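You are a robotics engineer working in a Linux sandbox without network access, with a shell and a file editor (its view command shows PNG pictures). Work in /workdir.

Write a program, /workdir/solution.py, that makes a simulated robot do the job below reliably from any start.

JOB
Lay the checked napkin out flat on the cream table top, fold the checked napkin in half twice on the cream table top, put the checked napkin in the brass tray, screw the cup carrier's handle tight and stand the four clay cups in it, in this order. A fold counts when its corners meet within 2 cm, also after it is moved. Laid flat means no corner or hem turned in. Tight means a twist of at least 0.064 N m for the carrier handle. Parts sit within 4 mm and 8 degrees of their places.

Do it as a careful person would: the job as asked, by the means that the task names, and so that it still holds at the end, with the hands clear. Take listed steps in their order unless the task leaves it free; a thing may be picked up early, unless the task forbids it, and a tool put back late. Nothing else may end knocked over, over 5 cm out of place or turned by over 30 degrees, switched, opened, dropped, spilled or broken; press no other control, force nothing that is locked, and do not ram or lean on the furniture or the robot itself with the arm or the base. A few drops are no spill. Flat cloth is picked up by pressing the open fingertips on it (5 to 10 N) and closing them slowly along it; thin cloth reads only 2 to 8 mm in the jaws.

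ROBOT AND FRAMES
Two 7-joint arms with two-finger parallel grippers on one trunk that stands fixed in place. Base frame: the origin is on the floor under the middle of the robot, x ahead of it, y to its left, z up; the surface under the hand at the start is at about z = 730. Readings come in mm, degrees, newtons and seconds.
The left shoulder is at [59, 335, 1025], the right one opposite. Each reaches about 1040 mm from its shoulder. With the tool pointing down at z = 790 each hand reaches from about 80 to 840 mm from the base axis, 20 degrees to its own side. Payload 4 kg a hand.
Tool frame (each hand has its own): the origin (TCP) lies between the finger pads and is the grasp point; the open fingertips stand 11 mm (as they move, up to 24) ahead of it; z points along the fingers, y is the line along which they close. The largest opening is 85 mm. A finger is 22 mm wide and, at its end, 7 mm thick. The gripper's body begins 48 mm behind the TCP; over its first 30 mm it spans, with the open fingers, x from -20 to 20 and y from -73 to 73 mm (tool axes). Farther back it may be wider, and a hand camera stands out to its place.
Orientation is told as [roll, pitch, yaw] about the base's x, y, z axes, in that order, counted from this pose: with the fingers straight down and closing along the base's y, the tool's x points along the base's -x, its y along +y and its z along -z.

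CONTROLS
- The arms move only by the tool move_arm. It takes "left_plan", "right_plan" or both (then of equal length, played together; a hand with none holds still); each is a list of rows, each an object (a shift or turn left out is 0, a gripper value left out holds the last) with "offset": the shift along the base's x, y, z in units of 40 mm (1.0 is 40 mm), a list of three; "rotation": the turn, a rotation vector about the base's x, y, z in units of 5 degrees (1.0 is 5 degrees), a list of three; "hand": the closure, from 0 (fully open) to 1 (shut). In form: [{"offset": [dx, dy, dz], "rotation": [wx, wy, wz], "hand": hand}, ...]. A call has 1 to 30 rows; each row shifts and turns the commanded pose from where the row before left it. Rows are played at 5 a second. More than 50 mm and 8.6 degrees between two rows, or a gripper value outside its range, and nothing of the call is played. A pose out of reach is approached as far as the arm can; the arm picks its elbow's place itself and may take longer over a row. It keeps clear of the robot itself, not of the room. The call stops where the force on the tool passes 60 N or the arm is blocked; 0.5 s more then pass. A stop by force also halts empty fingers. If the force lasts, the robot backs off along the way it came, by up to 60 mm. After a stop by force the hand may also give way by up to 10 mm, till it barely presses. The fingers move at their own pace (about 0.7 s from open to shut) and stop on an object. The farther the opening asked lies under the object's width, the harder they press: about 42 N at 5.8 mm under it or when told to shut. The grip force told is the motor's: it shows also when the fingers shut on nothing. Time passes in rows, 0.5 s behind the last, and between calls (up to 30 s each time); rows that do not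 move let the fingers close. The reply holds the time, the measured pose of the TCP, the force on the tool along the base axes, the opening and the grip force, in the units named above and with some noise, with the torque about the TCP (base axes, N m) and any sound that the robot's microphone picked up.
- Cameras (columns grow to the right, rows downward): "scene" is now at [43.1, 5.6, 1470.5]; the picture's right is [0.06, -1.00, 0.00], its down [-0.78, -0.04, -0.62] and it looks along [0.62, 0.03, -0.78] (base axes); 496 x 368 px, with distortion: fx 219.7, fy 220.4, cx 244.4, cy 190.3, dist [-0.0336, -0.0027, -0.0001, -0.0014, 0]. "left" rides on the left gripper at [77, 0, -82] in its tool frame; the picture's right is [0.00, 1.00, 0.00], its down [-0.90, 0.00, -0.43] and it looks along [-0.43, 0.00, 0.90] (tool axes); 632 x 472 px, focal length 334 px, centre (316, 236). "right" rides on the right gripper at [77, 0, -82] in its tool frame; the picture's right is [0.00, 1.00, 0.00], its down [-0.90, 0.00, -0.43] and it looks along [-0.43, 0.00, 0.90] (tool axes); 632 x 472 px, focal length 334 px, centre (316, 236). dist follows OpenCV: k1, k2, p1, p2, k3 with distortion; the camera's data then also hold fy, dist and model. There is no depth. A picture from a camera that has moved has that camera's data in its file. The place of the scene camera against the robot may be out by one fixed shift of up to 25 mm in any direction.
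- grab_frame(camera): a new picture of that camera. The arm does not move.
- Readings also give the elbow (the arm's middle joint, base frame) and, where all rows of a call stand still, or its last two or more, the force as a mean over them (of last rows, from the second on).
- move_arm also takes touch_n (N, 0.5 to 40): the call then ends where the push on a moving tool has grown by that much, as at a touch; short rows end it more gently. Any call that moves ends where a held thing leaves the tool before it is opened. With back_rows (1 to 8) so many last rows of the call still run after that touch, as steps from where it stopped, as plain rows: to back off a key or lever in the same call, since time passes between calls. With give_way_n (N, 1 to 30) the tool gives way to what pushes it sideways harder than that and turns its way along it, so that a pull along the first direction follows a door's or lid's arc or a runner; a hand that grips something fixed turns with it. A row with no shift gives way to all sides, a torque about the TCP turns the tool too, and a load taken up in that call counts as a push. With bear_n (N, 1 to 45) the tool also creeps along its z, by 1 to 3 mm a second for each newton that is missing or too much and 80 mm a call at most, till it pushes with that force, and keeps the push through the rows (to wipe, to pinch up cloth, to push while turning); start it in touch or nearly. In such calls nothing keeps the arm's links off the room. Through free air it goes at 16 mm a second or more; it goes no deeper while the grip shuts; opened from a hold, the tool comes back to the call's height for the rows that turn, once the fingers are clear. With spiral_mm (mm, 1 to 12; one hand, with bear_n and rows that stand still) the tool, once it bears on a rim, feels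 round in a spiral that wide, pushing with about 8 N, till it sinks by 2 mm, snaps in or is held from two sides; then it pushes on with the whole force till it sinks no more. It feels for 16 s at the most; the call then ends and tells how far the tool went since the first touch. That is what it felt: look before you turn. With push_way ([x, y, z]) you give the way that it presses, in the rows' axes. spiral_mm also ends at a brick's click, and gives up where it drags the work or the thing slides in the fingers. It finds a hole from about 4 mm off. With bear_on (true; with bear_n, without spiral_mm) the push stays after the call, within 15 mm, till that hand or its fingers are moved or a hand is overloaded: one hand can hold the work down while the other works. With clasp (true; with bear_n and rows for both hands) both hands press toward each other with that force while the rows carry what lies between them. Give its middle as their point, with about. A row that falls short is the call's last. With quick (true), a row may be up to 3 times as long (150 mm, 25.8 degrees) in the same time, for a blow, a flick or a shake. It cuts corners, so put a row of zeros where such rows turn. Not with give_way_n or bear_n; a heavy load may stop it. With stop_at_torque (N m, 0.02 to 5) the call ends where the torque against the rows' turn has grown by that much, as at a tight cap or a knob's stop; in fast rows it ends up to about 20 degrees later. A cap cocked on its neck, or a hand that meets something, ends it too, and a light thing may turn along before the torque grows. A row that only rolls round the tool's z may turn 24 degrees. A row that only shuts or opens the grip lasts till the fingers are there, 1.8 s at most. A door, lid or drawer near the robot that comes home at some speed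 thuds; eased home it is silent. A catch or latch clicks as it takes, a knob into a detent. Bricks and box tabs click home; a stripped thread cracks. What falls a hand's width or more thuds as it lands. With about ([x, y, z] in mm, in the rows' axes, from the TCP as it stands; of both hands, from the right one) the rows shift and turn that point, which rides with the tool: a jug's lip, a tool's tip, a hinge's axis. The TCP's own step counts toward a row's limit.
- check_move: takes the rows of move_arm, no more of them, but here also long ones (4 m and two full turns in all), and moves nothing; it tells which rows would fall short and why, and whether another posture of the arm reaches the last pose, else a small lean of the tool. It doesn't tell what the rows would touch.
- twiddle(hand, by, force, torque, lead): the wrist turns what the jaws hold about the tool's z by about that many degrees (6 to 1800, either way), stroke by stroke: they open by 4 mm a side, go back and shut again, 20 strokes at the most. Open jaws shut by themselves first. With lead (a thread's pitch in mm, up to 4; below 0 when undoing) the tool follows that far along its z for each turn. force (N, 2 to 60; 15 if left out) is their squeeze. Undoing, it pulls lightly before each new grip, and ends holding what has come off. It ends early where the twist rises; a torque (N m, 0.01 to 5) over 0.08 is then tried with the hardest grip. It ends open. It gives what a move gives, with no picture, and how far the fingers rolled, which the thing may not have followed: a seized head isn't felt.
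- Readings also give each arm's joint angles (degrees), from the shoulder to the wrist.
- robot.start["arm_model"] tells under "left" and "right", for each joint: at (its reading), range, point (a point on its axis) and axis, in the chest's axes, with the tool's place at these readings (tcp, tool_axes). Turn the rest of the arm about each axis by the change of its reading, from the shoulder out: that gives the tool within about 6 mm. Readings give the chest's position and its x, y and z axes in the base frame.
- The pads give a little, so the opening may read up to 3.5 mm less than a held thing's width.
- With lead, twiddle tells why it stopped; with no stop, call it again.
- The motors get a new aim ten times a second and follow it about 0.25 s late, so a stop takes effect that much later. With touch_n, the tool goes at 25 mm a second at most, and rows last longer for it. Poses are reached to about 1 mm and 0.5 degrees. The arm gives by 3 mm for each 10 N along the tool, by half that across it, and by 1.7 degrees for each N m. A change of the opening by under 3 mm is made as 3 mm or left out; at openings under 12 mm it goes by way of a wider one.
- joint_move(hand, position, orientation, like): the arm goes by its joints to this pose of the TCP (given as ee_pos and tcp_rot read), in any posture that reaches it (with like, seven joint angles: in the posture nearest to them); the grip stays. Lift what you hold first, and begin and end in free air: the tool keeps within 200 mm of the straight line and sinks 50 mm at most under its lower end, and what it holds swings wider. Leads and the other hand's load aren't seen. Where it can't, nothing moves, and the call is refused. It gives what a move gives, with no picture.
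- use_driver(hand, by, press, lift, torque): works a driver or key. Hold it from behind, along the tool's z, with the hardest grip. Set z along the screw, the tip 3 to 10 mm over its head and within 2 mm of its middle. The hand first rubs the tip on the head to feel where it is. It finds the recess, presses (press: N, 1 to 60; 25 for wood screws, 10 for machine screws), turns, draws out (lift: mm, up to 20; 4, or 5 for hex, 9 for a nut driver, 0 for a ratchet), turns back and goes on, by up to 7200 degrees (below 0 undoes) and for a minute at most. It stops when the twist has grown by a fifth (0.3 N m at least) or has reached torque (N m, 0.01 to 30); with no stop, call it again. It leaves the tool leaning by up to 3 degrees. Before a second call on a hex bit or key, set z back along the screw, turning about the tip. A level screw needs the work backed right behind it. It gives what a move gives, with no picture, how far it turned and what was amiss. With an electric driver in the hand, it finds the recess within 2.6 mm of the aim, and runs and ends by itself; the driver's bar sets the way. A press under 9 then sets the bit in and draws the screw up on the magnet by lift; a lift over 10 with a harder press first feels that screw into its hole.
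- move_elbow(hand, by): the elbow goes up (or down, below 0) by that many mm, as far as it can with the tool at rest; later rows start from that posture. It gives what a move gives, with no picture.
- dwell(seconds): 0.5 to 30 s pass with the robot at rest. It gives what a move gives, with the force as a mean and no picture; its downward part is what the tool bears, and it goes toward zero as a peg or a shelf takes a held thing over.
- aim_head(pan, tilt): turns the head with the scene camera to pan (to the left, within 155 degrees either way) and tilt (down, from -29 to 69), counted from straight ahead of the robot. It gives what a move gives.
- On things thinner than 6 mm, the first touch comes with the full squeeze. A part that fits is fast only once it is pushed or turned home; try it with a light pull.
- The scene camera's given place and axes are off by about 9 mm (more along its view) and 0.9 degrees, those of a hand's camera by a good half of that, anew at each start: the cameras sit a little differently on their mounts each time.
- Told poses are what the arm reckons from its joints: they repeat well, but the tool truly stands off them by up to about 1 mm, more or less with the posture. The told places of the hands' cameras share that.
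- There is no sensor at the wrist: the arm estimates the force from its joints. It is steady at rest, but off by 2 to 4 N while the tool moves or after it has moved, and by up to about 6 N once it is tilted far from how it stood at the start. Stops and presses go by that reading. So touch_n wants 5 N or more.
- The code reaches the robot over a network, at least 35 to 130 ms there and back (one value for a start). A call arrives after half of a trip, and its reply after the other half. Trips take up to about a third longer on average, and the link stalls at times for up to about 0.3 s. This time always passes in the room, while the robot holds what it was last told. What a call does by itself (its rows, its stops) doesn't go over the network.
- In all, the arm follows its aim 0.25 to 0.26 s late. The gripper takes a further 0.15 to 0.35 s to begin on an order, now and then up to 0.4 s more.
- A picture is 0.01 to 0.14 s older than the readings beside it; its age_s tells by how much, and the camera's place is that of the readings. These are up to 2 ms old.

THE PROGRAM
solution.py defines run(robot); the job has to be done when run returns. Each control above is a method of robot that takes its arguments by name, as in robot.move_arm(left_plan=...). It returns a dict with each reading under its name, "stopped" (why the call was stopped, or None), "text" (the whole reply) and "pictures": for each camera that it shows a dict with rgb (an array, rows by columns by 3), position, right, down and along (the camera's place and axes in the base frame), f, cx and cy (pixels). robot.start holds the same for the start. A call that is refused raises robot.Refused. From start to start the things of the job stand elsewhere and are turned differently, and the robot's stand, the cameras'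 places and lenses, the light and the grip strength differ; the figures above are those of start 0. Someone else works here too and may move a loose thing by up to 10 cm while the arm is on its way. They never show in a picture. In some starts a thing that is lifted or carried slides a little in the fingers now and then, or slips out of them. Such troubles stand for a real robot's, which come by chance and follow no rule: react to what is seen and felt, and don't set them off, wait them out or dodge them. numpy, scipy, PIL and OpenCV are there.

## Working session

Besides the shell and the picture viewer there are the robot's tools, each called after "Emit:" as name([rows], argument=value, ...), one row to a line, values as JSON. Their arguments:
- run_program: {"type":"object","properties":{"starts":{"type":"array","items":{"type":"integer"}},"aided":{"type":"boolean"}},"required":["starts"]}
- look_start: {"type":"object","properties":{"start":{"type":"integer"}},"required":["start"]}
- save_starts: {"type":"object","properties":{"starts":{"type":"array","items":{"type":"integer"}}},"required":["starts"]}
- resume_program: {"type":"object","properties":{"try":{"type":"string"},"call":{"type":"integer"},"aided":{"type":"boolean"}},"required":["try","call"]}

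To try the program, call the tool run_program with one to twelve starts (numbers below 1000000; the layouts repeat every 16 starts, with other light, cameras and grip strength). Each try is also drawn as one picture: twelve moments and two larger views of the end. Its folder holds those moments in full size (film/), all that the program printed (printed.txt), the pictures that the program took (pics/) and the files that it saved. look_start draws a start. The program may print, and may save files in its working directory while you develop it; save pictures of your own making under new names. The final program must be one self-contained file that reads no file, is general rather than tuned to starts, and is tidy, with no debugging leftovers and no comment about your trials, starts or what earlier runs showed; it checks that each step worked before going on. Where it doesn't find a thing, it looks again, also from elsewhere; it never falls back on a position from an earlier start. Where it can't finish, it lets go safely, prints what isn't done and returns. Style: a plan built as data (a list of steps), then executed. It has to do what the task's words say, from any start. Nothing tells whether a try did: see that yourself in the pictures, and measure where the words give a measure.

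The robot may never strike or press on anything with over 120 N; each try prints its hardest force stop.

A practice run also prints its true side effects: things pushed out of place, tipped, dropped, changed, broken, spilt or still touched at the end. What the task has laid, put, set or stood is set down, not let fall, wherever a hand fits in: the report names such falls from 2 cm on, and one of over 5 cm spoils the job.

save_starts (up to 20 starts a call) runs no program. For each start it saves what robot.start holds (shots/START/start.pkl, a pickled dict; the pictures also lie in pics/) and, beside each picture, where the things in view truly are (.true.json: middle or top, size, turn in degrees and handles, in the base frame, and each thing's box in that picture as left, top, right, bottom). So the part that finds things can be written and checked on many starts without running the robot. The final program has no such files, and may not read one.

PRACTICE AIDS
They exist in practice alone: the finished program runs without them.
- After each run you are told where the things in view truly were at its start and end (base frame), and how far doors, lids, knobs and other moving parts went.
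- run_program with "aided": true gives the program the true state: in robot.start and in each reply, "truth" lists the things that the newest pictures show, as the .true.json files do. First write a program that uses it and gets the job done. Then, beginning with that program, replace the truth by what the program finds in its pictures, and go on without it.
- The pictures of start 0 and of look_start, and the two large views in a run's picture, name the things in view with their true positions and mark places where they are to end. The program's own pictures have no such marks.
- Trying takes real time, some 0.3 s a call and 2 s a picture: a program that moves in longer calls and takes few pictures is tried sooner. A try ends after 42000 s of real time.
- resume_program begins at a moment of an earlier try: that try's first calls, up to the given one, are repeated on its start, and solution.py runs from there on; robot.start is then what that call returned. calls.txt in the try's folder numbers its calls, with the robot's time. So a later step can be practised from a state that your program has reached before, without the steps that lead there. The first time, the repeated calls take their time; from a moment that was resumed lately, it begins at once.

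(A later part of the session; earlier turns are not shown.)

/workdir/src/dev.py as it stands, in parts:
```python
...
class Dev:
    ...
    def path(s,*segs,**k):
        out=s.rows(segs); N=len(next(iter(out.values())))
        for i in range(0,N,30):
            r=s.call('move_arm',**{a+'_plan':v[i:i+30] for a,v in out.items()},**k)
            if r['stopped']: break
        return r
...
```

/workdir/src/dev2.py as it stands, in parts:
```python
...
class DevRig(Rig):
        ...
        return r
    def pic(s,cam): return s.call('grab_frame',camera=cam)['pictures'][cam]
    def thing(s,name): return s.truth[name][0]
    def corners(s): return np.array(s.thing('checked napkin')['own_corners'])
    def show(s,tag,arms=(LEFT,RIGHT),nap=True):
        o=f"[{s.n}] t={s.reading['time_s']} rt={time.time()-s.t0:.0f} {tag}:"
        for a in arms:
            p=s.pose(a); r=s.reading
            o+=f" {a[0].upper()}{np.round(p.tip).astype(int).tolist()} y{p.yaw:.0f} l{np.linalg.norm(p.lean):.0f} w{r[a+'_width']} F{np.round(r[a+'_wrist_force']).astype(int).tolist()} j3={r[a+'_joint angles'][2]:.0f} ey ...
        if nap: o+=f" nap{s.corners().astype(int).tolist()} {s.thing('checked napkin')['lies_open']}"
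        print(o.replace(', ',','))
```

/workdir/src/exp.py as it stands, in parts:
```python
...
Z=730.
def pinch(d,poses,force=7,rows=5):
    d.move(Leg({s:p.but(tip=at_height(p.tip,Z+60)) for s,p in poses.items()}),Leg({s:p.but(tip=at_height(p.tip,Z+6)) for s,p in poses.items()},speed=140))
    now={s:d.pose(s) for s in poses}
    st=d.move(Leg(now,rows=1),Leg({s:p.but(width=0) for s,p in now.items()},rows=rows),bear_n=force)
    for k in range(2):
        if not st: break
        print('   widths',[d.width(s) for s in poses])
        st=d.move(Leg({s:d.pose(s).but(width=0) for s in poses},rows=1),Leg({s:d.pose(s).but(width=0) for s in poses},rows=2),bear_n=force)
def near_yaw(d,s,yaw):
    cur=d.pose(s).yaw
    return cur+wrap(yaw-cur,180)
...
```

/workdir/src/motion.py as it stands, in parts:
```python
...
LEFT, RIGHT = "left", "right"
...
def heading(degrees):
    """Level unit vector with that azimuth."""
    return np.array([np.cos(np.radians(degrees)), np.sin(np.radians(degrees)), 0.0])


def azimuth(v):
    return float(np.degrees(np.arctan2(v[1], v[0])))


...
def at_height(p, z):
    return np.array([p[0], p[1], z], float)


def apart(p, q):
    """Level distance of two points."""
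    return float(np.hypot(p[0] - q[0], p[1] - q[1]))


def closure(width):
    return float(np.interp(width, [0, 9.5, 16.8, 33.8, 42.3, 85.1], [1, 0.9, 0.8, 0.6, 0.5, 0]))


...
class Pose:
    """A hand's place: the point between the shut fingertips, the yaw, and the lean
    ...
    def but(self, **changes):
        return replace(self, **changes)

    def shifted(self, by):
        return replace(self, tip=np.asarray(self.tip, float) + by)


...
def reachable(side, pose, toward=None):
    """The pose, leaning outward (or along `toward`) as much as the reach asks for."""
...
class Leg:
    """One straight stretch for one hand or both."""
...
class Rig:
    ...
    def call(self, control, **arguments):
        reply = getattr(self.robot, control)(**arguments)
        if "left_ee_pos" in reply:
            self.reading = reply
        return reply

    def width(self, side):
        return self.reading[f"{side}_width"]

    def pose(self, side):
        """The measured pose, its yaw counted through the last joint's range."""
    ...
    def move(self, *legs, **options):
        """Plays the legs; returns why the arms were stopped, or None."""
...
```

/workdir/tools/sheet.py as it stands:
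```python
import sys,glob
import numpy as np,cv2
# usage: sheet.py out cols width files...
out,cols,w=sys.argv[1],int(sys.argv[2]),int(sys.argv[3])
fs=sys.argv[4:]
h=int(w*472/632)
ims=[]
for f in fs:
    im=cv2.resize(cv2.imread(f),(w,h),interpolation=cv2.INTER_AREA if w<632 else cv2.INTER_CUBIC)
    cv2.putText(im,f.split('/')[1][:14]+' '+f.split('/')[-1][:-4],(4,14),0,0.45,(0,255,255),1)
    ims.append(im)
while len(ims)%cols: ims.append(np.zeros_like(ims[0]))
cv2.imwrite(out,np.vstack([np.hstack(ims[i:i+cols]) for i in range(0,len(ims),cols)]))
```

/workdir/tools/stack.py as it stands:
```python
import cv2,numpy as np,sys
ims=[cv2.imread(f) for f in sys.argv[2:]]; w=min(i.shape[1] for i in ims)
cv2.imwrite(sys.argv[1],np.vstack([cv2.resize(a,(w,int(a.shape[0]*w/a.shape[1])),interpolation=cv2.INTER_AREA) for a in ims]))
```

View /workdir/viz/a.png

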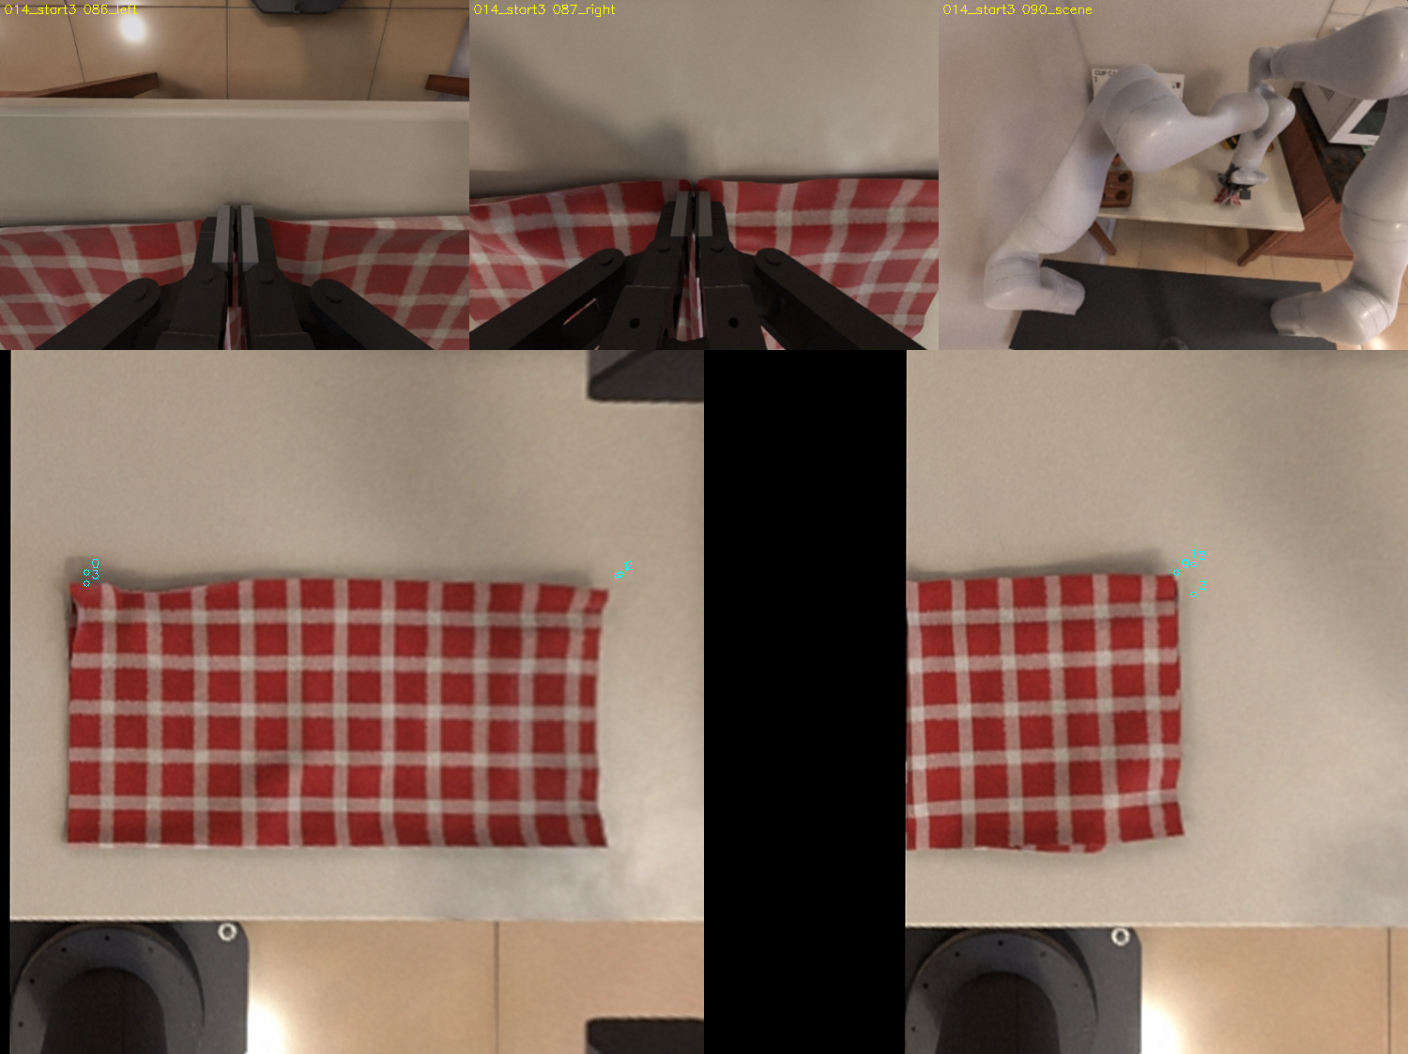

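```bash
cd /workdir
python3 - <<'E'
s=open('/workdir/src/dev2.py').read()
s=s.replace("""    def pic(s,cam)""","""    def move(s,*legs,**k):
        st=super().move(*legs,**k)
        off=max(np.linalg.norm(s.pose(a).tip-g.tip) for a,g in legs[-1].goals.items())
        if off>6 and not k: print('  SHORT by',round(off),s.reading['text'].split('time_s')[0][:400].replace('\\n',' '))
        return st
    def pic(s,cam)""")
open('/workdir/src/dev2.py','w').write(s)
s=open('/workdir/src/exp.py').read()
s=s.replace("""st=d.move(Leg(now,rows=1),Leg({s:p.but(width=0) for s,p in now.items()},rows=rows),bear_n=force)""","""st=d.move(Leg(now,rows=1),Leg({s:p.but(width=0).shifted(heading(p.yaw)*.6) for s,p in now.items()},rows=rows+2),Leg({s:p.but(width=0).shifted(heading(p.yaw)*.6) for s,p in now.items()}),bear_n=force)""")
open('/workdir/src/exp.py','w').write(s)
E
cat > solution.py <<'E'
import sys; sys.path.insert(0,'/workdir/src')
from exp import *
def run(robot):
    d=DevRig(robot); d.pic('scene')
    T=at_height(d.thing('cream table top')['top'],0)
    def P(x,y,z): return T+[x,y,Z+z]
    def look(tag,y=-110):
        d.move(Leg({LEFT:Pose(P(-130,200,300),d.pose(LEFT).yaw),RIGHT:Pose(P(-170,y,300),d.pose(RIGHT).yaw,width=85)})); d.pic(RIGHT); d.show(tag)
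    def pair(c,az,span,turn,width=None):
        u=heading(az); return {s:reachable(s,Pose(c+sg*u*span/2,az+t,width=width),u) for s,sg,t in((LEFT,1,turn[0]),(RIGHT,-1,turn[1]))}
    def lay(end,lead,az,span,turn,hang,drag,nudge=18):
        u=heading(lead); e=np.array(end)
        def Q(s,z,w=None): return {k:reachable(k,Pose(e-s*u+[0,0,z]+sg*heading(az)*span/2,az+t,width=w)) for k,sg,t in((LEFT,1,turn[0]),(RIGHT,-1,turn[1]))}
        d.move(Leg(Q(hang+drag,hang+30)),Leg(Q(hang+drag,hang),rows=2)); d.pic('scene'); d.show('hang')
        d.move(Leg(Q(hang*.75,hang*.72),speed=200),Leg(Q(45,30),speed=200),Leg(Q(0,7),speed=110),Leg(Q(0,7,22),rows=2),Leg(Q(0,7),rows=2),Leg(Q(-nudge,8),rows=2),Leg(Q(-nudge-3,60)))
    cs=d.corners(); a=(cs[0]+cs[3])/2; b=(cs[1]+cs[2])/2
    az=azimuth(a-b); span=apart(a,b)-18; turn=(180,180)
    pinch(d,pair((a+b)/2,az,span,turn,30)); d.show('pinched')
    if min(d.width(LEFT),d.width(RIGHT))<.5: return
    d.move(Leg(pair(at_height((a+b)/2,Z+150),az,span,turn),speed=200))
    lay(P(-123,-10,0),90,0,span,turn,165,70); look('fold1',-150)
    cs=d.corners(); b=cs.mean(0); a=b+[0,167,0]; az=90; span=147; turn=(180,0)
    pinch(d,pair((a+b)/2,az,span,turn,30)); d.show('pinched')
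    if min(d.width(LEFT),d.width(RIGHT))<.5: return
    d.move(Leg(pair(at_height((a+b)/2,Z+150),az,span,turn),speed=200))
    lay(P(-60,-50,0),0,90,span,turn,165,70); look('fold2',-90)
    cs=d.corners(); c=cs.mean(0)+[167-19,83,0]
    tr=d.thing('brass tray'); g=reachable(RIGHT,Pose(at_height(np.array(tr['centre'])-[121,0,0],800),90,width=36),heading(0))
    d.move(Leg({RIGHT:g}),Leg({RIGHT:g.but(tip=at_height(g.tip,740))},speed=150),Leg({RIGHT:g.but(tip=at_height(g.tip,740),width=0)}))
    home=np.array([634,-299,734.]); goal=Pose(at_height(home-121*heading(-14),740),76)
    d.move(Leg({RIGHT:goal},speed=160),Leg({RIGHT:goal},rows=1),Leg({RIGHT:goal.but(width=30)}),Leg({RIGHT:goal.shifted([0,0,70])}))
    pinch(d,pair(at_height(c,Z+3),az,span,turn,30)); d.pic(LEFT); d.pic(RIGHT); d.show('pinched')
    if min(d.width(LEFT),d.width(RIGHT))<.5: return
    d.move(Leg(pair(at_height(c-[60,0,0],Z+180),az,span,turn),speed=200))
    lay(home+heading(-14)*70,-14,76,span,turn,155,90,10); look('tray',-290)
E
```

```text
(no output)
```

Emit:
resume_program(try="013_start3", call=51, aided=true)

```text
start 3: the program ran to its end; ended at 176 s after 23 calls; force stops 0; side effects: tea napkin is still touched; picture: runs/015_start3/film.png
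truly, at the start (base frame, mm): checked napkin middle [605.0, -3.0, 746.0], its own corners [[613.0, 113.0, 732.0], [589.0, 2.0, 730.0], [608.0, -122.0, 731.0], [643.0, 27.0, 730.0]], 17% lying open; cream table top top [670.0, 10.0, 730.0], turned -90.0 degrees; tea tray top [634.0, -299.0, 734.0], turned -104.0 degrees; cup carrier middle [458.0, 289.0, 753.0], turned -83.0 degrees; clay tea cup middle [569.0, 437.0, 762.0], turned 108.0 degrees; clay tea cup middle [604.0, 310.0, 762.0], turned 124.0 degrees; clay tea cup middle [685.0, 416.0, 762.0], turned -91.0 degrees; clay tea cup middle [702.0, 338.0, 762.0], turned -90.0 degrees; carrier handle middle [686.0, 210.0, 793.0], turned -114.0 degrees; brass tray middle [634.0, -299.0, 741.0], turned -104.0 degrees; carrier leaflet middle [862.0, 238.0, 863.0], turned -93.0 degrees
truly, at the end (base frame, mm): checked napkin middle [526.0, -25.0, 737.0], its own corners [[469.0, -125.0, 731.0], [472.0, -133.0, 743.0], [404.0, -26.0, 743.0], [436.0, -77.0, 735.0]], 28% lying open; cream table top top [670.0, 10.0, 730.0], turned -90.0 degrees; tea tray top [633.0, -297.0, 734.0], turned -104.0 degrees; cup carrier middle [458.0, 289.0, 753.0], turned -83.0 degrees; clay tea cup middle [604.0, 310.0, 762.0], turned 124.0 degrees; clay tea cup middle [702.0, 338.0, 762.0], turned -90.0 degrees; carrier handle middle [686.0, 210.0, 793.0], turned -114.0 degrees; brass tray middle [633.0, -297.0, 741.0], turned -104.0 degrees; carrier leaflet middle [862.0, 238.0, 863.0], turned -93.0 degrees
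truly, parts that move: microwave door turns from 0 (shut) to 100 (open) degrees: 0 at the start, 0 to 0 on the way, 0 at the end
[3] t=120.1 rt=94 pinched: L[538,-19,732] y271 l0 w1.7 F[0,1,6] j3=30 ey=54 R[542,-329,732] y270 l0 w1.7 F[-1,1,7] j3=0 ey=-335 nap[[688,-2,743],[693,-336,741],[384,-341,735],[387,-7,731]] 0.89
[6] t=126.4 rt=154 hang: L[703,-235,895] y180 l29 w1.7 F[1,-1,1] j3=15 ey=67 R[391,-235,897] y180 l0 w1.7 F[0,2,0] j3=16 ey=-283 nap[[713,-260,743],[380,-245,741],[380,-224,737],[711,-242,736]] 0.1
[9] t=133.7 rt=196 fold1: L[540,210,1029] y180 l0 w22.7 F[1,0,0] j3=17 ey=259 R[500,-140,1030] y180 l0 w85.1 F[-1,1,0] j3=16 ey=-241 nap[[717,-152,747],[383,-157,744],[379,-157,731],[714,-151,736]] 0.49
[11] t=150.1 rt=343 pinched: L[550,1,732] y270 l1 w2.5 F[0,0,7] j3=31 ey=63 R[550,-143,732] y90 l0 w6.7 F[-1,-1,8] j3=30 ey=-129 nap[[706,-153,747],[398,-160,744],[392,-159,731],[704,-153,736]] 0.46
[14] t=154.7 rt=386 hang: L[375,34,896] y270 l0 w2.0 F[-1,-1,2] j3=39 ey=146 R[375,-113,895] y90 l0 w6.7 F[0,1,1] j3=39 ey=-193 nap[[416,-121,740],[354,-126,745],[374,-66,732],[386,-70,730]] 0.11
[17] t=162.3 rt=437 fold2: L[540,209,1029] y270 l0 w22.1 F[0,0,2] j3=39 ey=213 R[500,-80,1030] y90 l0 w85.1 F[-1,1,0] j3=38 ey=-170 nap[[455,-117,731],[457,-129,734],[403,-24,743],[435,-73,745]] 0.29
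[23] t=176.0 rt=510 pinched: L[585,70,731] y270 l0 w0.0 F[-2,1,7] j3=29 ey=100 R[586,-75,732] y90 l0 w6.7 F[0,0,7] j3=31 ey=-97 nap[[469,-125,731],[472,-133,743],[404,-26,743],[436,-77,735]] 0.28
```

```bash
cd /workdir && ls runs/015_start3/shots runs/015_start3/pics | grep -v json | tr '\n' ' '; python3 tools/rect.py viz/b.png 1.6 runs/015_start3/shots/009_right.pkl runs/015_start3/shots/017_right.pkl; python3 tools/sheet.py viz/a.png 3 500 $(ls runs/015_start3/pics/*.png | tail -4 | sed -n '1p;3p;4p'); python3 tools/stack.py viz/a.png viz/a.png viz/b.png; cat runs/015_start3/calls.txt | tail -23 | tr '\n' ';'
```

```text
runs/015_start3/pics: 071_right.png 072_scene.png 079_scene.png 083_right.png 089_scene.png 092_right.png 099_left.png 100_right.png  runs/015_start3/shots: 001_scene.pkl 006_scene.pkl 009_right.pkl 014_scene.pkl 017_right.pkl 022_left.pkl 023_right.pkl 52 105.2 s grab_frame;53 110.8 s move_arm;54 120.1 s move_arm;55 122.2 s move_arm;56 126.4 s move_arm;57 126.5 s grab_frame;58 131.4 s move_arm;59 133.7 s move_arm;60 133.8 s grab_frame;61 137.7 s move_arm;62 150.1 s move_arm;63 152.2 s move_arm;64 154.7 s move_arm;65 154.8 s grab_frame;66 159.6 s move_arm;67 162.3 s move_arm;68 162.4 s grab_frame;69 167.1 s move_arm;70 170.3 s move_arm;71 173.2 s move_arm;72 176.0 s move_arm;73 176.1 s grab_frame;74 176.1 s grab_frame;
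```

View /workdir/viz/a.png

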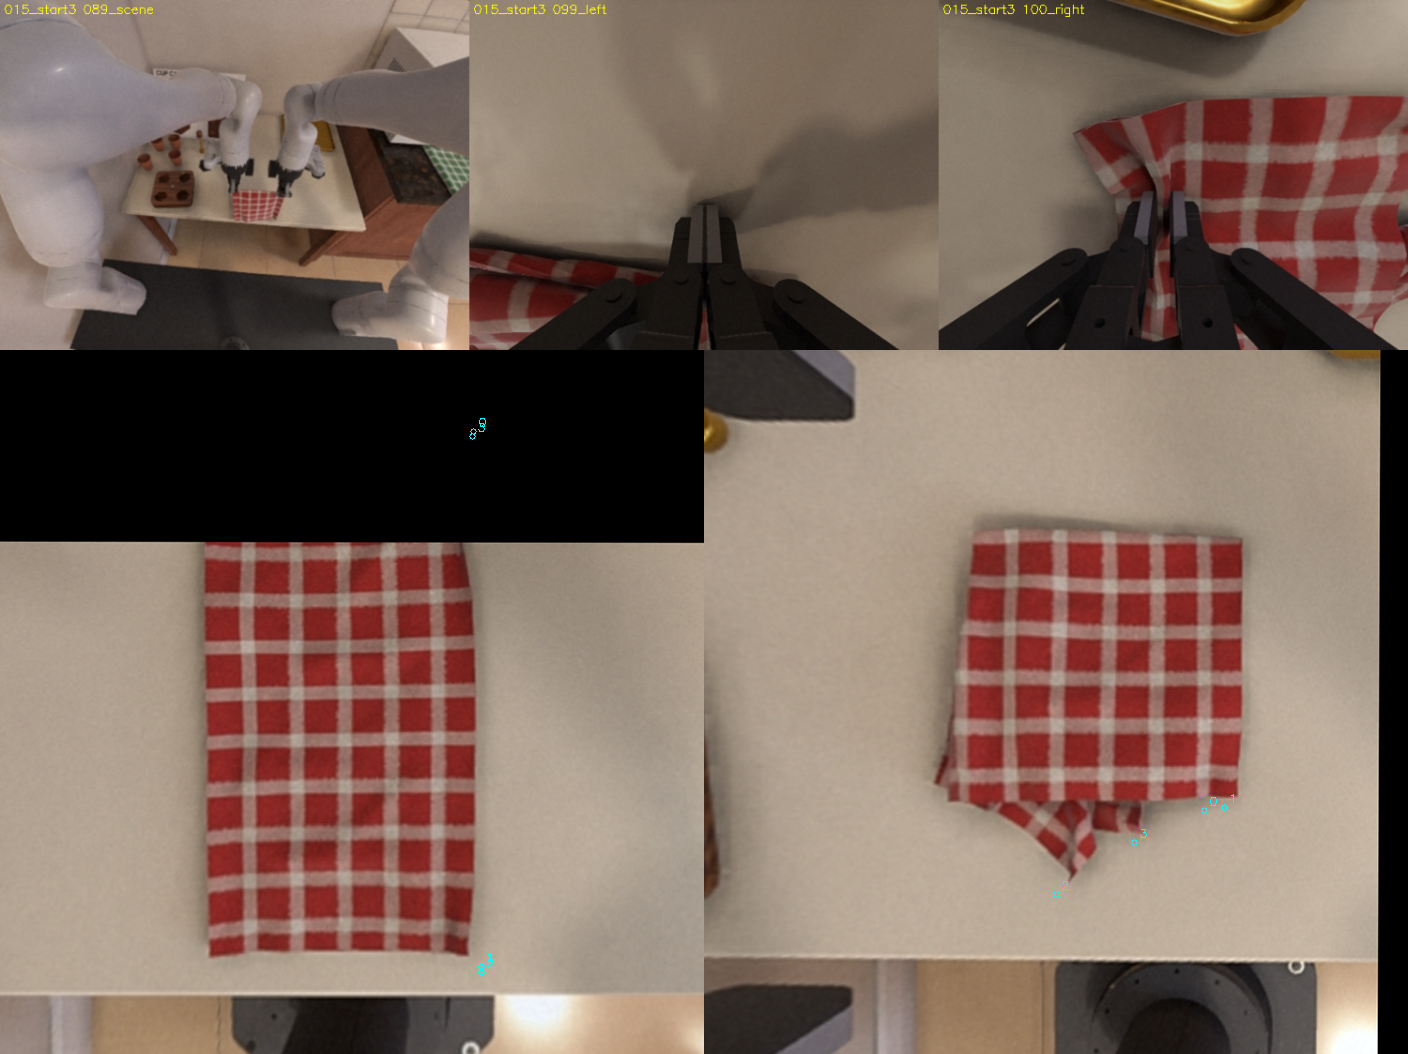

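```bash
cd /workdir && python3 - <<'E'
import pickle,glob
for f in ['runs/015_start3/shots/006_scene.pkl','runs/015_start3/shots/014_scene.pkl','runs/015_start3/shots/023_right.pkl','runs/014_start3/shots/006_scene.pkl','runs/014_start3/shots/014_right.pkl','runs/011_start3/shots/005_right.pkl','runs/011_start3/shots/007_scene.pkl']:
    r=pickle.load(open(f,'rb'))['reading']
    print(f,{k:v for k,v in r.items() if 'width' in k or 'grasp' in k or 'sound' in k})
print(r.keys())
E
ls runs/015_start3; python3 tools/sheet.py viz/a.png 1 1264 runs/015_start3/pics/100_right.png
```

```text
runs/015_start3/shots/006_scene.pkl {'left_width': 1.7, 'left_grasp_force': 31.7, 'right_width': 1.7, 'right_grasp_force': 31.6}
runs/015_start3/shots/014_scene.pkl {'left_width': 2.0, 'left_grasp_force': 13.9, 'right_width': 6.7, 'right_grasp_force': 21.1}
runs/015_start3/shots/023_right.pkl {'left_width': 0.0, 'left_grasp_force': 25.6, 'right_width': 6.7, 'right_grasp_force': 20.9}
runs/014_start3/shots/006_scene.pkl {'left_width': 7.6, 'left_grasp_force': 9.4, 'right_width': 1.7, 'right_grasp_force': 31.4}
runs/014_start3/shots/014_right.pkl {'left_width': 2.0, 'left_grasp_force': 31.5, 'right_width': 2.5, 'right_grasp_force': 32.2}
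runs/011_start3/shots/005_right.pkl {'left_width': 2.5, 'left_grasp_force': 0.5, 'right_width': 5.3, 'right_grasp_force': 0.1}
runs/011_start3/shots/007_scene.pkl {'left_width': 4.8, 'left_grasp_force': 0.0, 'right_width': 5.3, 'right_grasp_force': 0.0}
dict_keys(['stopped', 'time_s', 'left_ee_pos', 'left_tcp_rot', 'left_wrist_force', 'left_wrist_torque', 'left_width', 'left_grasp_force', 'left_joint angles', 'left_elbow', 'right_ee_pos', 'right_tcp_rot', 'right_wrist_force', 'right_wrist_torque', 'right_width', 'right_grasp_force', 'right_joint angles', 'right_elbow', "left joints allow a turn about the tool's z of", "right joints allow a turn about the tool's z of", 'chest position', 'chest axes', 'head pan, tilt'])
calls.txt
film
film.png
pics
printed.txt
shots
solution.py
```

View /workdir/viz/a.png

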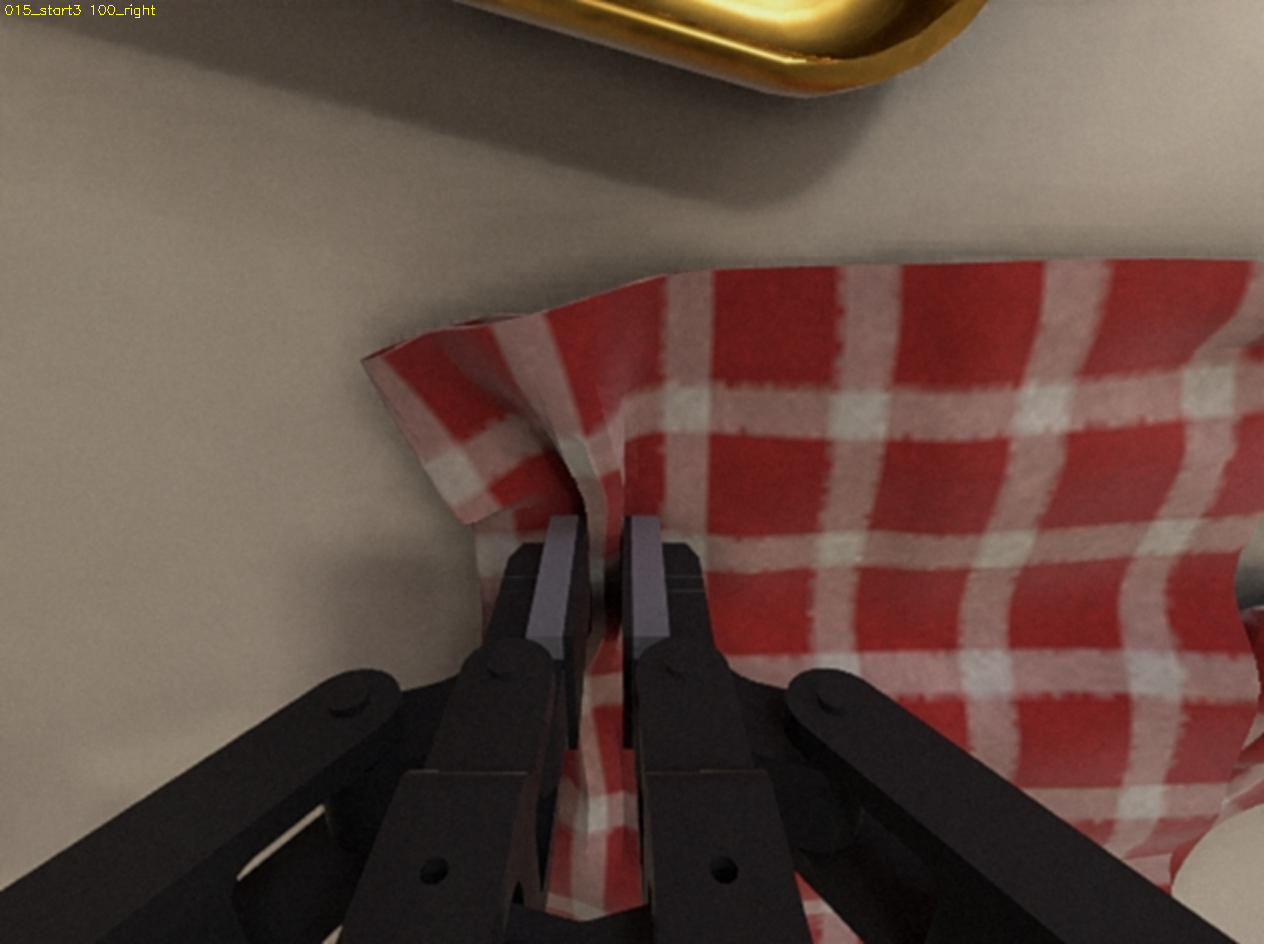

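```bash
cd /workdir
cat > solution.py <<'E'
import sys; sys.path.insert(0,'/workdir/src')
from exp import *
def run(robot):
    d=DevRig(robot); d.pic('scene')
    T=at_height(d.thing('cream table top')['top'],0)
    def P(x,y,z): return T+[x,y,Z+z]
    def pair(c,az,span,turn,width=None):
        u=heading(az); return {s:reachable(s,Pose(c+sg*u*span/2,az+t,width=width),u) for s,sg,t in((LEFT,1,turn[0]),(RIGHT,-1,turn[1]))}
    def st(tag):
        r=d.reading; print(tag,'t',r['time_s'],[(r[s+'_width'],r[s+'_grasp_force'],round(d.pose(s).tip[2],1),r[s+'_wrist_force'][2]) for s in(LEFT,RIGHT)],r['text'].split('time_s')[0][:300].replace('\n',' '))
    def raw(hands,**k):
        rows=[{'hand':closure(w)} for w in hands]; d.call('move_arm',left_plan=rows,right_plan=rows,**k)
    cs=d.corners(); b=cs.mean(0); a=b+[0,167,0]; az=90; span=147; turn=(180,0); c=(a+b)/2
    d.move(Leg(pair(at_height(c,Z+60),az,span,turn,30)),Leg(pair(at_height(c,Z+5),az,span,turn,30),speed=140)); st('above')
    raw([30],bear_n=7); st('bear')
    raw([20],bear_n=7); st('20')
    raw([10],bear_n=7); st('10')
    raw([0],bear_n=7); st('0')
    raw([0,0,0]); st('wait')
    if max(d.width(LEFT),d.width(RIGHT))>4:
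        raw([12,0],bear_n=7); st('again')
    d.move(Leg(pair(at_height(c,Z+200),az,span,turn),speed=200)); st('up'); d.pic(RIGHT); d.pic('scene'); d.show('up')
E
```

```text
(no output)
```

Emit:
resume_program(try="015_start3", call=60, aided=true)

```text
start 3: the program ran to its end; ended at 151 s after 11 calls; force stops 0; side effects: tea napkin is still touched; picture: runs/016_start3/film.png
truly, at the start (base frame, mm): checked napkin middle [605.0, -3.0, 746.0], its own corners [[613.0, 113.0, 732.0], [589.0, 2.0, 730.0], [608.0, -122.0, 731.0], [643.0, 27.0, 730.0]], 17% lying open; cream table top top [670.0, 10.0, 730.0], turned -90.0 degrees; tea tray top [634.0, -299.0, 734.0], turned -104.0 degrees; cup carrier middle [458.0, 289.0, 753.0], turned -83.0 degrees; clay tea cup middle [569.0, 437.0, 762.0], turned 108.0 degrees; clay tea cup middle [604.0, 310.0, 762.0], turned 124.0 degrees; clay tea cup middle [685.0, 416.0, 762.0], turned -91.0 degrees; clay tea cup middle [702.0, 338.0, 762.0], turned -90.0 degrees; carrier handle middle [686.0, 210.0, 793.0], turned -114.0 degrees; brass tray middle [634.0, -299.0, 741.0], turned -104.0 degrees; carrier leaflet middle [862.0, 238.0, 863.0], turned -93.0 degrees
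truly, at the end (base frame, mm): checked napkin middle [548.0, -41.0, 834.0], its own corners [[574.0, -143.0, 771.0], [532.0, -154.0, 774.0], [506.0, 19.0, 731.0], [589.0, 2.0, 734.0]], 10% lying open; cream table top top [670.0, 10.0, 730.0], turned -90.0 degrees; tea tray top [852.0, -299.0, 734.0], turned -90.0 degrees; cup carrier middle [458.0, 289.0, 753.0], turned -83.0 degrees; clay tea cup middle [569.0, 437.0, 762.0], turned 108.0 degrees; clay tea cup middle [604.0, 310.0, 762.0], turned 124.0 degrees; clay tea cup middle [685.0, 416.0, 762.0], turned -91.0 degrees; clay tea cup middle [702.0, 338.0, 762.0], turned -90.0 degrees; carrier handle middle [686.0, 210.0, 793.0], turned -114.0 degrees; brass tray middle [852.0, -299.0, 741.0], turned -90.0 degrees; carrier leaflet middle [862.0, 238.0, 863.0], turned -93.0 degrees
truly, parts that move: microwave door turns from 0 (shut) to 100 (open) degrees: 0 at the start, 0 to 0 on the way, 0 at the end
above t 137.0 [(28.8, 0.2, np.float64(734.5), 2.7), (30.5, 0.0, np.float64(735.0), 0.4)] 
bear t 137.8 [(28.8, 0.1, np.float64(733.4), 2.5), (30.5, 0.0, np.float64(732.5), 1.6)] 
20 t 139.2 [(18.8, 0.7, np.float64(732.3), 6.3), (20.4, 0.2, np.float64(732.2), 7.7)] 
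10 t 140.6 [(8.4, 3.9, np.float64(732.3), 7.4), (8.1, 7.6, np.float64(732.4), 7.4)] 
0 t 146.1 [(8.4, 4.0, np.float64(732.3), 7.3), (8.1, 6.9, np.float64(732.3), 7.5)] 
wait t 147.3 [(8.4, 4.1, np.float64(732.3), 7.3), (8.1, 7.1, np.float64(732.3), 7.6)] 
again t 149.4 [(2.0, 32.0, np.float64(734.0), 8.6), (7.3, 17.7, np.float64(732.3), 8.7)] 
up t 151.0 [(1.7, 32.0, np.float64(925.9), 0.5), (7.3, 17.7, np.float64(926.0), -0.1)] 
[11] t=151.0 rt=217 up: L[547,4,926] y270 l0 w1.7 F[0,-3,0] j3=36 ey=105 R[547,-144,926] y90 l0 w7.3 F[0,3,0] j3=37 ey=-167 nap[[575,-143,771],[529,-152,775],[506,19,731],[589,2,734]] 0.1
```

```bash
cd /workdir && ls runs/016_start3/pics | grep png; python3 tools/sheet.py viz/a.png 2 800 $(ls runs/016_start3/pics/*right.png | tail -1) runs/014_start3/pics/087_right.png
```

```text
084_right.png
085_scene.png
095_right.png
096_scene.png
```

View /workdir/viz/a.png

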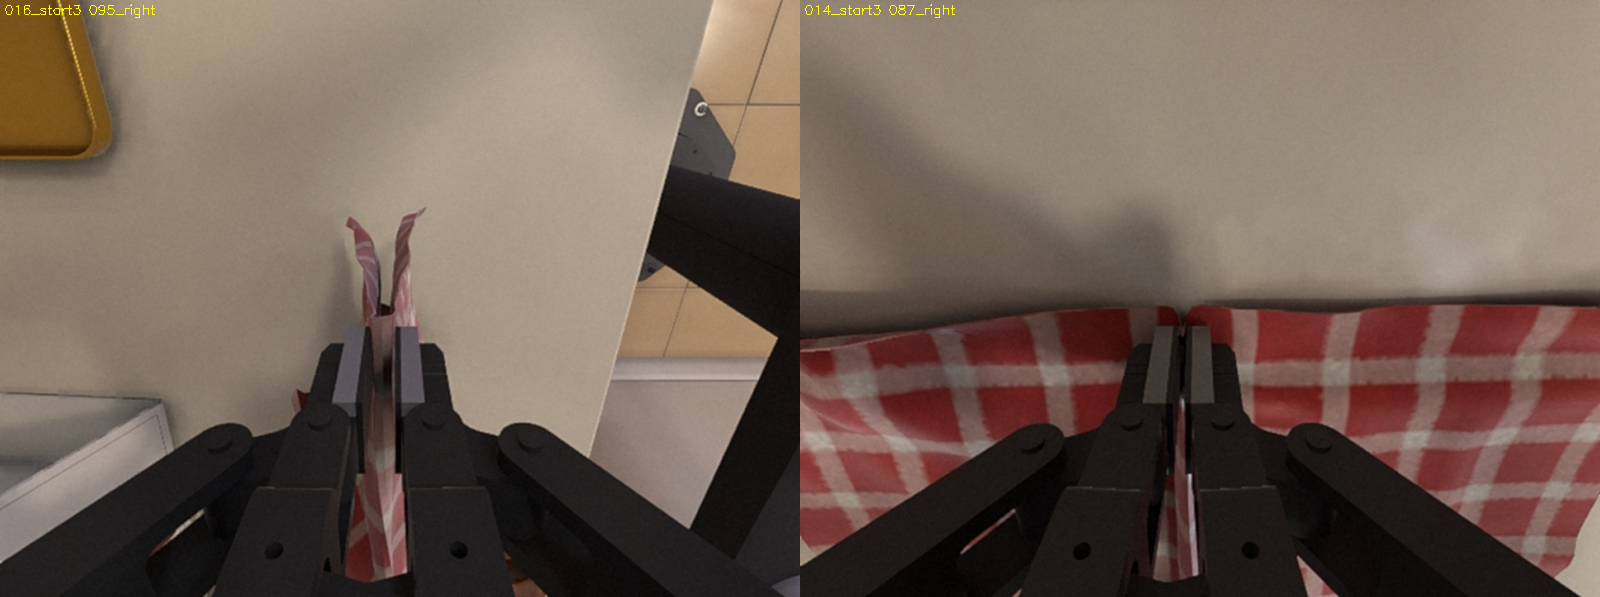

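```bash
cd /workdir
cat > solution.py <<'E'
import sys; sys.path.insert(0,'/workdir/src')
from exp import *
def run(robot):
    d=DevRig(robot); d.pic('scene')
    def pair(c,az,span,turn,width=None):
        u=heading(az); return {s:reachable(s,Pose(c+sg*u*span/2,az+t,width=width),u) for s,sg,t in((LEFT,1,turn[0]),(RIGHT,-1,turn[1]))}
    def st(tag):
        r=d.reading; print(tag,'t',r['time_s'],[(r[s+'_width'],r[s+'_grasp_force'],float(round(d.pose(s).tip[2],1)),r[s+'_wrist_force'][2]) for s in(LEFT,RIGHT)])
    def raw(hands,**k):
        rows=[{'hand':closure(w)} for w in hands]; d.call('move_arm',left_plan=rows,right_plan=rows,**k)
    cs=d.corners(); b=cs.mean(0); a=b+[0,167,0]; az=90; span=143; c0=(a+b)/2
    for dx,tw,w,steps,up in((-110,20,30,[0],35),(110,-20,30,[15,0],35),(-55,-20,40,[0],35),(55,20,40,[27,14,0],35),(0,20,30,[15,0],200)):
        c=c0+[dx,0,0]; turn=(180+tw,tw)
        d.move(Leg(pair(at_height(c,Z+35),az,span,turn,w)),Leg(pair(at_height(c,Z+3),az,span,turn,w),speed=140))
        raw([w,w]+steps,bear_n=7); st(f'{dx,tw,w,steps}')
        d.move(Leg(pair(at_height(c,Z+up),az,span,turn),speed=200)); st('   up'); d.pic(RIGHT)
        if up<100: d.move(Leg(pair(at_height(c,Z+2),az,span,turn),speed=200),Leg(pair(at_height(c,Z+2),az,span,turn,w+20)),Leg(pair(at_height(c,Z+35),az,span,turn)))
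    d.pic(LEFT); d.show('up')
E
```

```text
(no output)
```

Emit:
resume_program(try="015_start3", call=60, aided=true)

```text
start 3: the program ran to its end; ended at 185 s after 26 calls; force stops 0; side effects: tea napkin is still touched; picture: runs/017_start3/film.png
truly, at the start (base frame, mm): checked napkin middle [605.0, -3.0, 746.0], its own corners [[613.0, 113.0, 732.0], [589.0, 2.0, 730.0], [608.0, -122.0, 731.0], [643.0, 27.0, 730.0]], 17% lying open; cream table top top [670.0, 10.0, 730.0], turned -90.0 degrees; tea tray top [634.0, -299.0, 734.0], turned -104.0 degrees; cup carrier middle [458.0, 289.0, 753.0], turned -83.0 degrees; clay tea cup middle [569.0, 437.0, 762.0], turned 108.0 degrees; clay tea cup middle [604.0, 310.0, 762.0], turned 124.0 degrees; clay tea cup middle [685.0, 416.0, 762.0], turned -91.0 degrees; clay tea cup middle [702.0, 338.0, 762.0], turned -90.0 degrees; carrier handle middle [686.0, 210.0, 793.0], turned -114.0 degrees; brass tray middle [634.0, -299.0, 741.0], turned -104.0 degrees; carrier leaflet middle [862.0, 238.0, 863.0], turned -93.0 degrees
truly, at the end (base frame, mm): checked napkin middle [544.0, -70.0, 850.0], its own corners [[552.0, -159.0, 794.0], [515.0, -144.0, 766.0], [528.0, -142.0, 750.0], [546.0, -153.0, 787.0]], 6% lying open; cream table top top [670.0, 10.0, 730.0], turned -90.0 degrees; tea tray top [852.0, -299.0, 734.0], turned -90.0 degrees; cup carrier middle [458.0, 289.0, 753.0], turned -83.0 degrees; clay tea cup middle [569.0, 437.0, 762.0], turned 108.0 degrees; clay tea cup middle [604.0, 310.0, 762.0], turned 124.0 degrees; clay tea cup middle [685.0, 416.0, 762.0], turned -91.0 degrees; clay tea cup middle [702.0, 338.0, 762.0], turned -90.0 degrees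; carrier handle middle [686.0, 210.0, 793.0], turned -114.0 degrees; brass tray middle [852.0, -299.0, 741.0], turned -90.0 degrees; carrier leaflet middle [862.0, 238.0, 863.0], turned -93.0 degrees
(-110, 20, 30, [0]) t 139.2 [(2.0, 32.1, 732.3, 7.7), (2.0, 31.6, 732.5, 7.0)]
   up t 140.0 [(2.0, 32.1, 762.8, -0.6), (2.0, 31.8, 762.5, -1.1)]
(110, -20, 30, [15, 0]) t 151.5 [(3.9, 3.6, 732.4, 7.0), (6.7, 9.2, 732.3, 7.3)]
  SHORT by 6 
   up t 152.8 [(1.7, 31.7, 759.0, 0.4), (6.4, 8.7, 759.3, 1.0)]
(-55, -20, 40, [0]) t 158.9 [(2.5, 31.9, 732.2, 6.7), (2.8, 31.5, 732.3, 6.4)]
   up t 159.7 [(2.5, 31.4, 761.0, 0.8), (2.8, 31.7, 761.3, -0.9)]
(55, 20, 40, [27, 14, 0]) t 171.6 [(2.5, 6.5, 732.3, 7.0), (3.6, 5.8, 732.1, 6.8)]
   up t 172.4 [(2.5, 6.6, 760.4, 1.1), (3.1, 3.3, 760.0, 0.7)]
(0, 20, 30, [15, 0]) t 183.3 [(6.4, 5.5, 732.5, 7.3), (2.5, 32.2, 732.3, 8.4)]
   up t 185.1 [(2.0, 31.6, 925.1, 0.7), (2.5, 32.1, 925.5, -1.5)]
[26] t=185.1 rt=553 up: L[547,2,925] y290 l0 w2.0 F[0,0,1] j3=36 ey=102 R[546,-143,926] y110 l0 w2.5 F[0,1,-2] j3=29 ey=-187 nap[[552,-159,794],[516,-144,766],[529,-142,750],[547,-153,787]] 0.06
```

```bash
cd /workdir && python3 tools/sheet.py viz/a.png 3 560 $(ls runs/017_start3/pics/*right.png | tail -5) $(ls runs/017_start3/pics/*left.png | tail -1)
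```

```text
(no output)
```

View /workdir/viz/a.png

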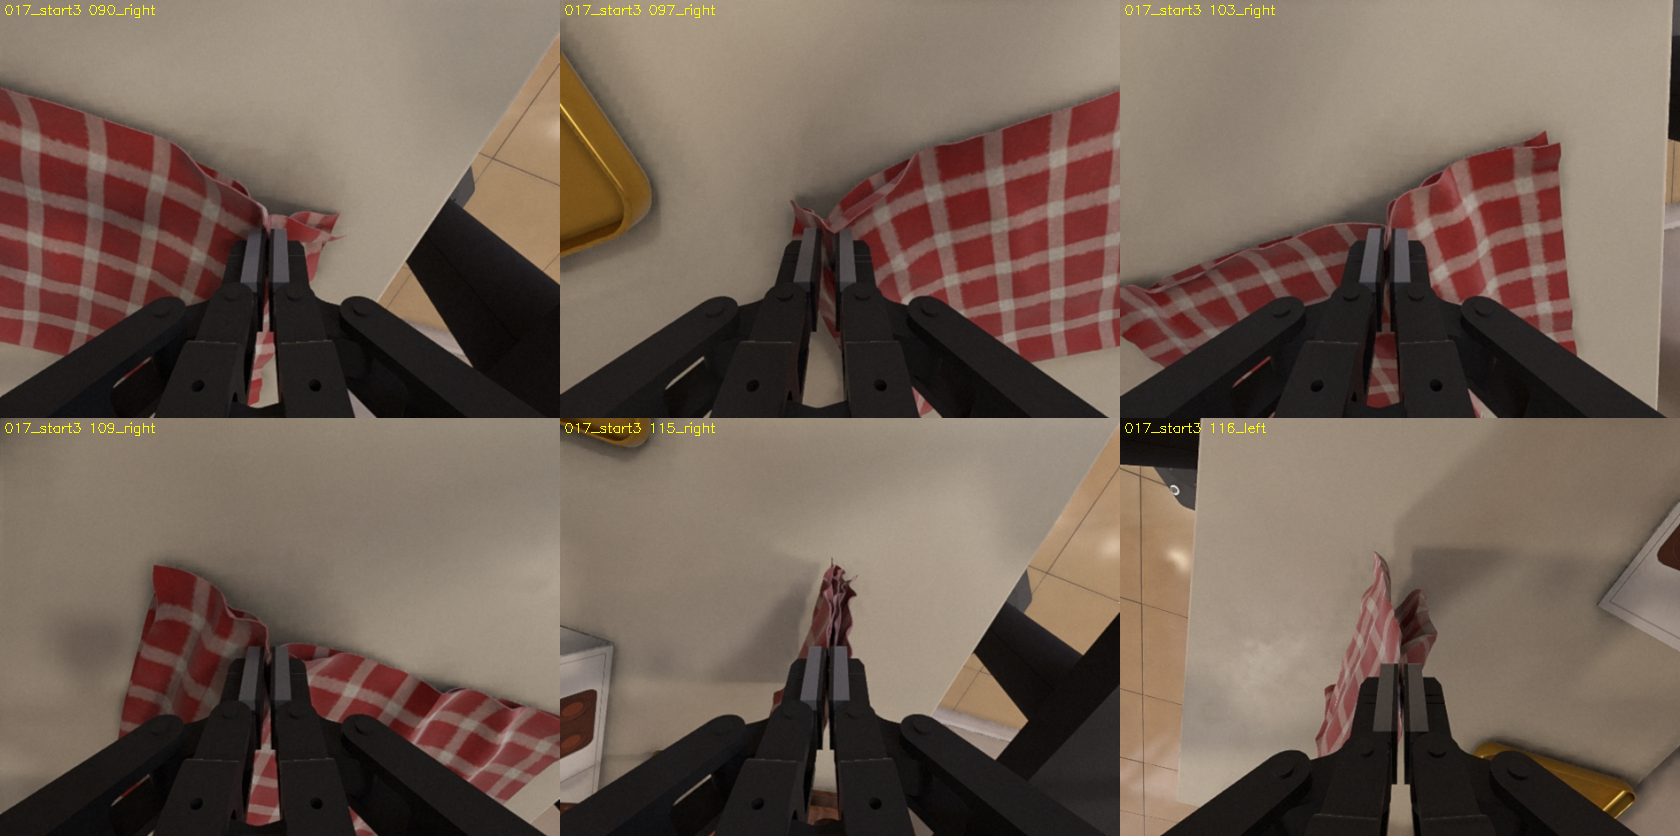

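```bash
cd /workdir
python3 - <<'E'
s=open('/workdir/src/exp.py').read()
a=s.index('def pinch'); b=s.index('def near_yaw')
s=s[:a]+'''def pinch(d,poses,force=7,z=3):
    d.move(Leg({s:p.but(tip=at_height(p.tip,Z+50)) for s,p in poses.items()}),Leg({s:p.but(tip=at_height(p.tip,Z+z)) for s,p in poses.items()},speed=140))
    d.call('move_arm',bear_n=force,**{s+'_plan':[{},{},{'hand':1.0}] for s in poses})
    print('   pinch',[(d.width(s),d.reading[s+'_grasp_force']) for s in poses])
'''+s[b:]
open('/workdir/src/exp.py','w').write(s)
s=open('/workdir/runs/015_start3/solution.py').read()
a=s.index('    cs=d.corners(); a=(cs[0]+cs[3])/2'); b=s.index('    cs=d.corners(); b=cs.mean(0)')
s=s[:a]+s[b:]
s=s.replace("span=147; turn=(180,0)","span=143; turn=(180,0)").replace("pinch(d,pair((a+b)/2,az,span,turn,30))","pinch(d,pair((a+b)/2,az,span,turn,38))")
s=s.replace("[167-19,83,0]","[167-21,83,0]").replace("pair(at_height(c,Z+3),az,span,turn,30))","pair(at_height(c,Z+3),az,span,turn,36),z=6)")
open('/workdir/solution.py','w').write(s)
E
```

```text
(no output)
```

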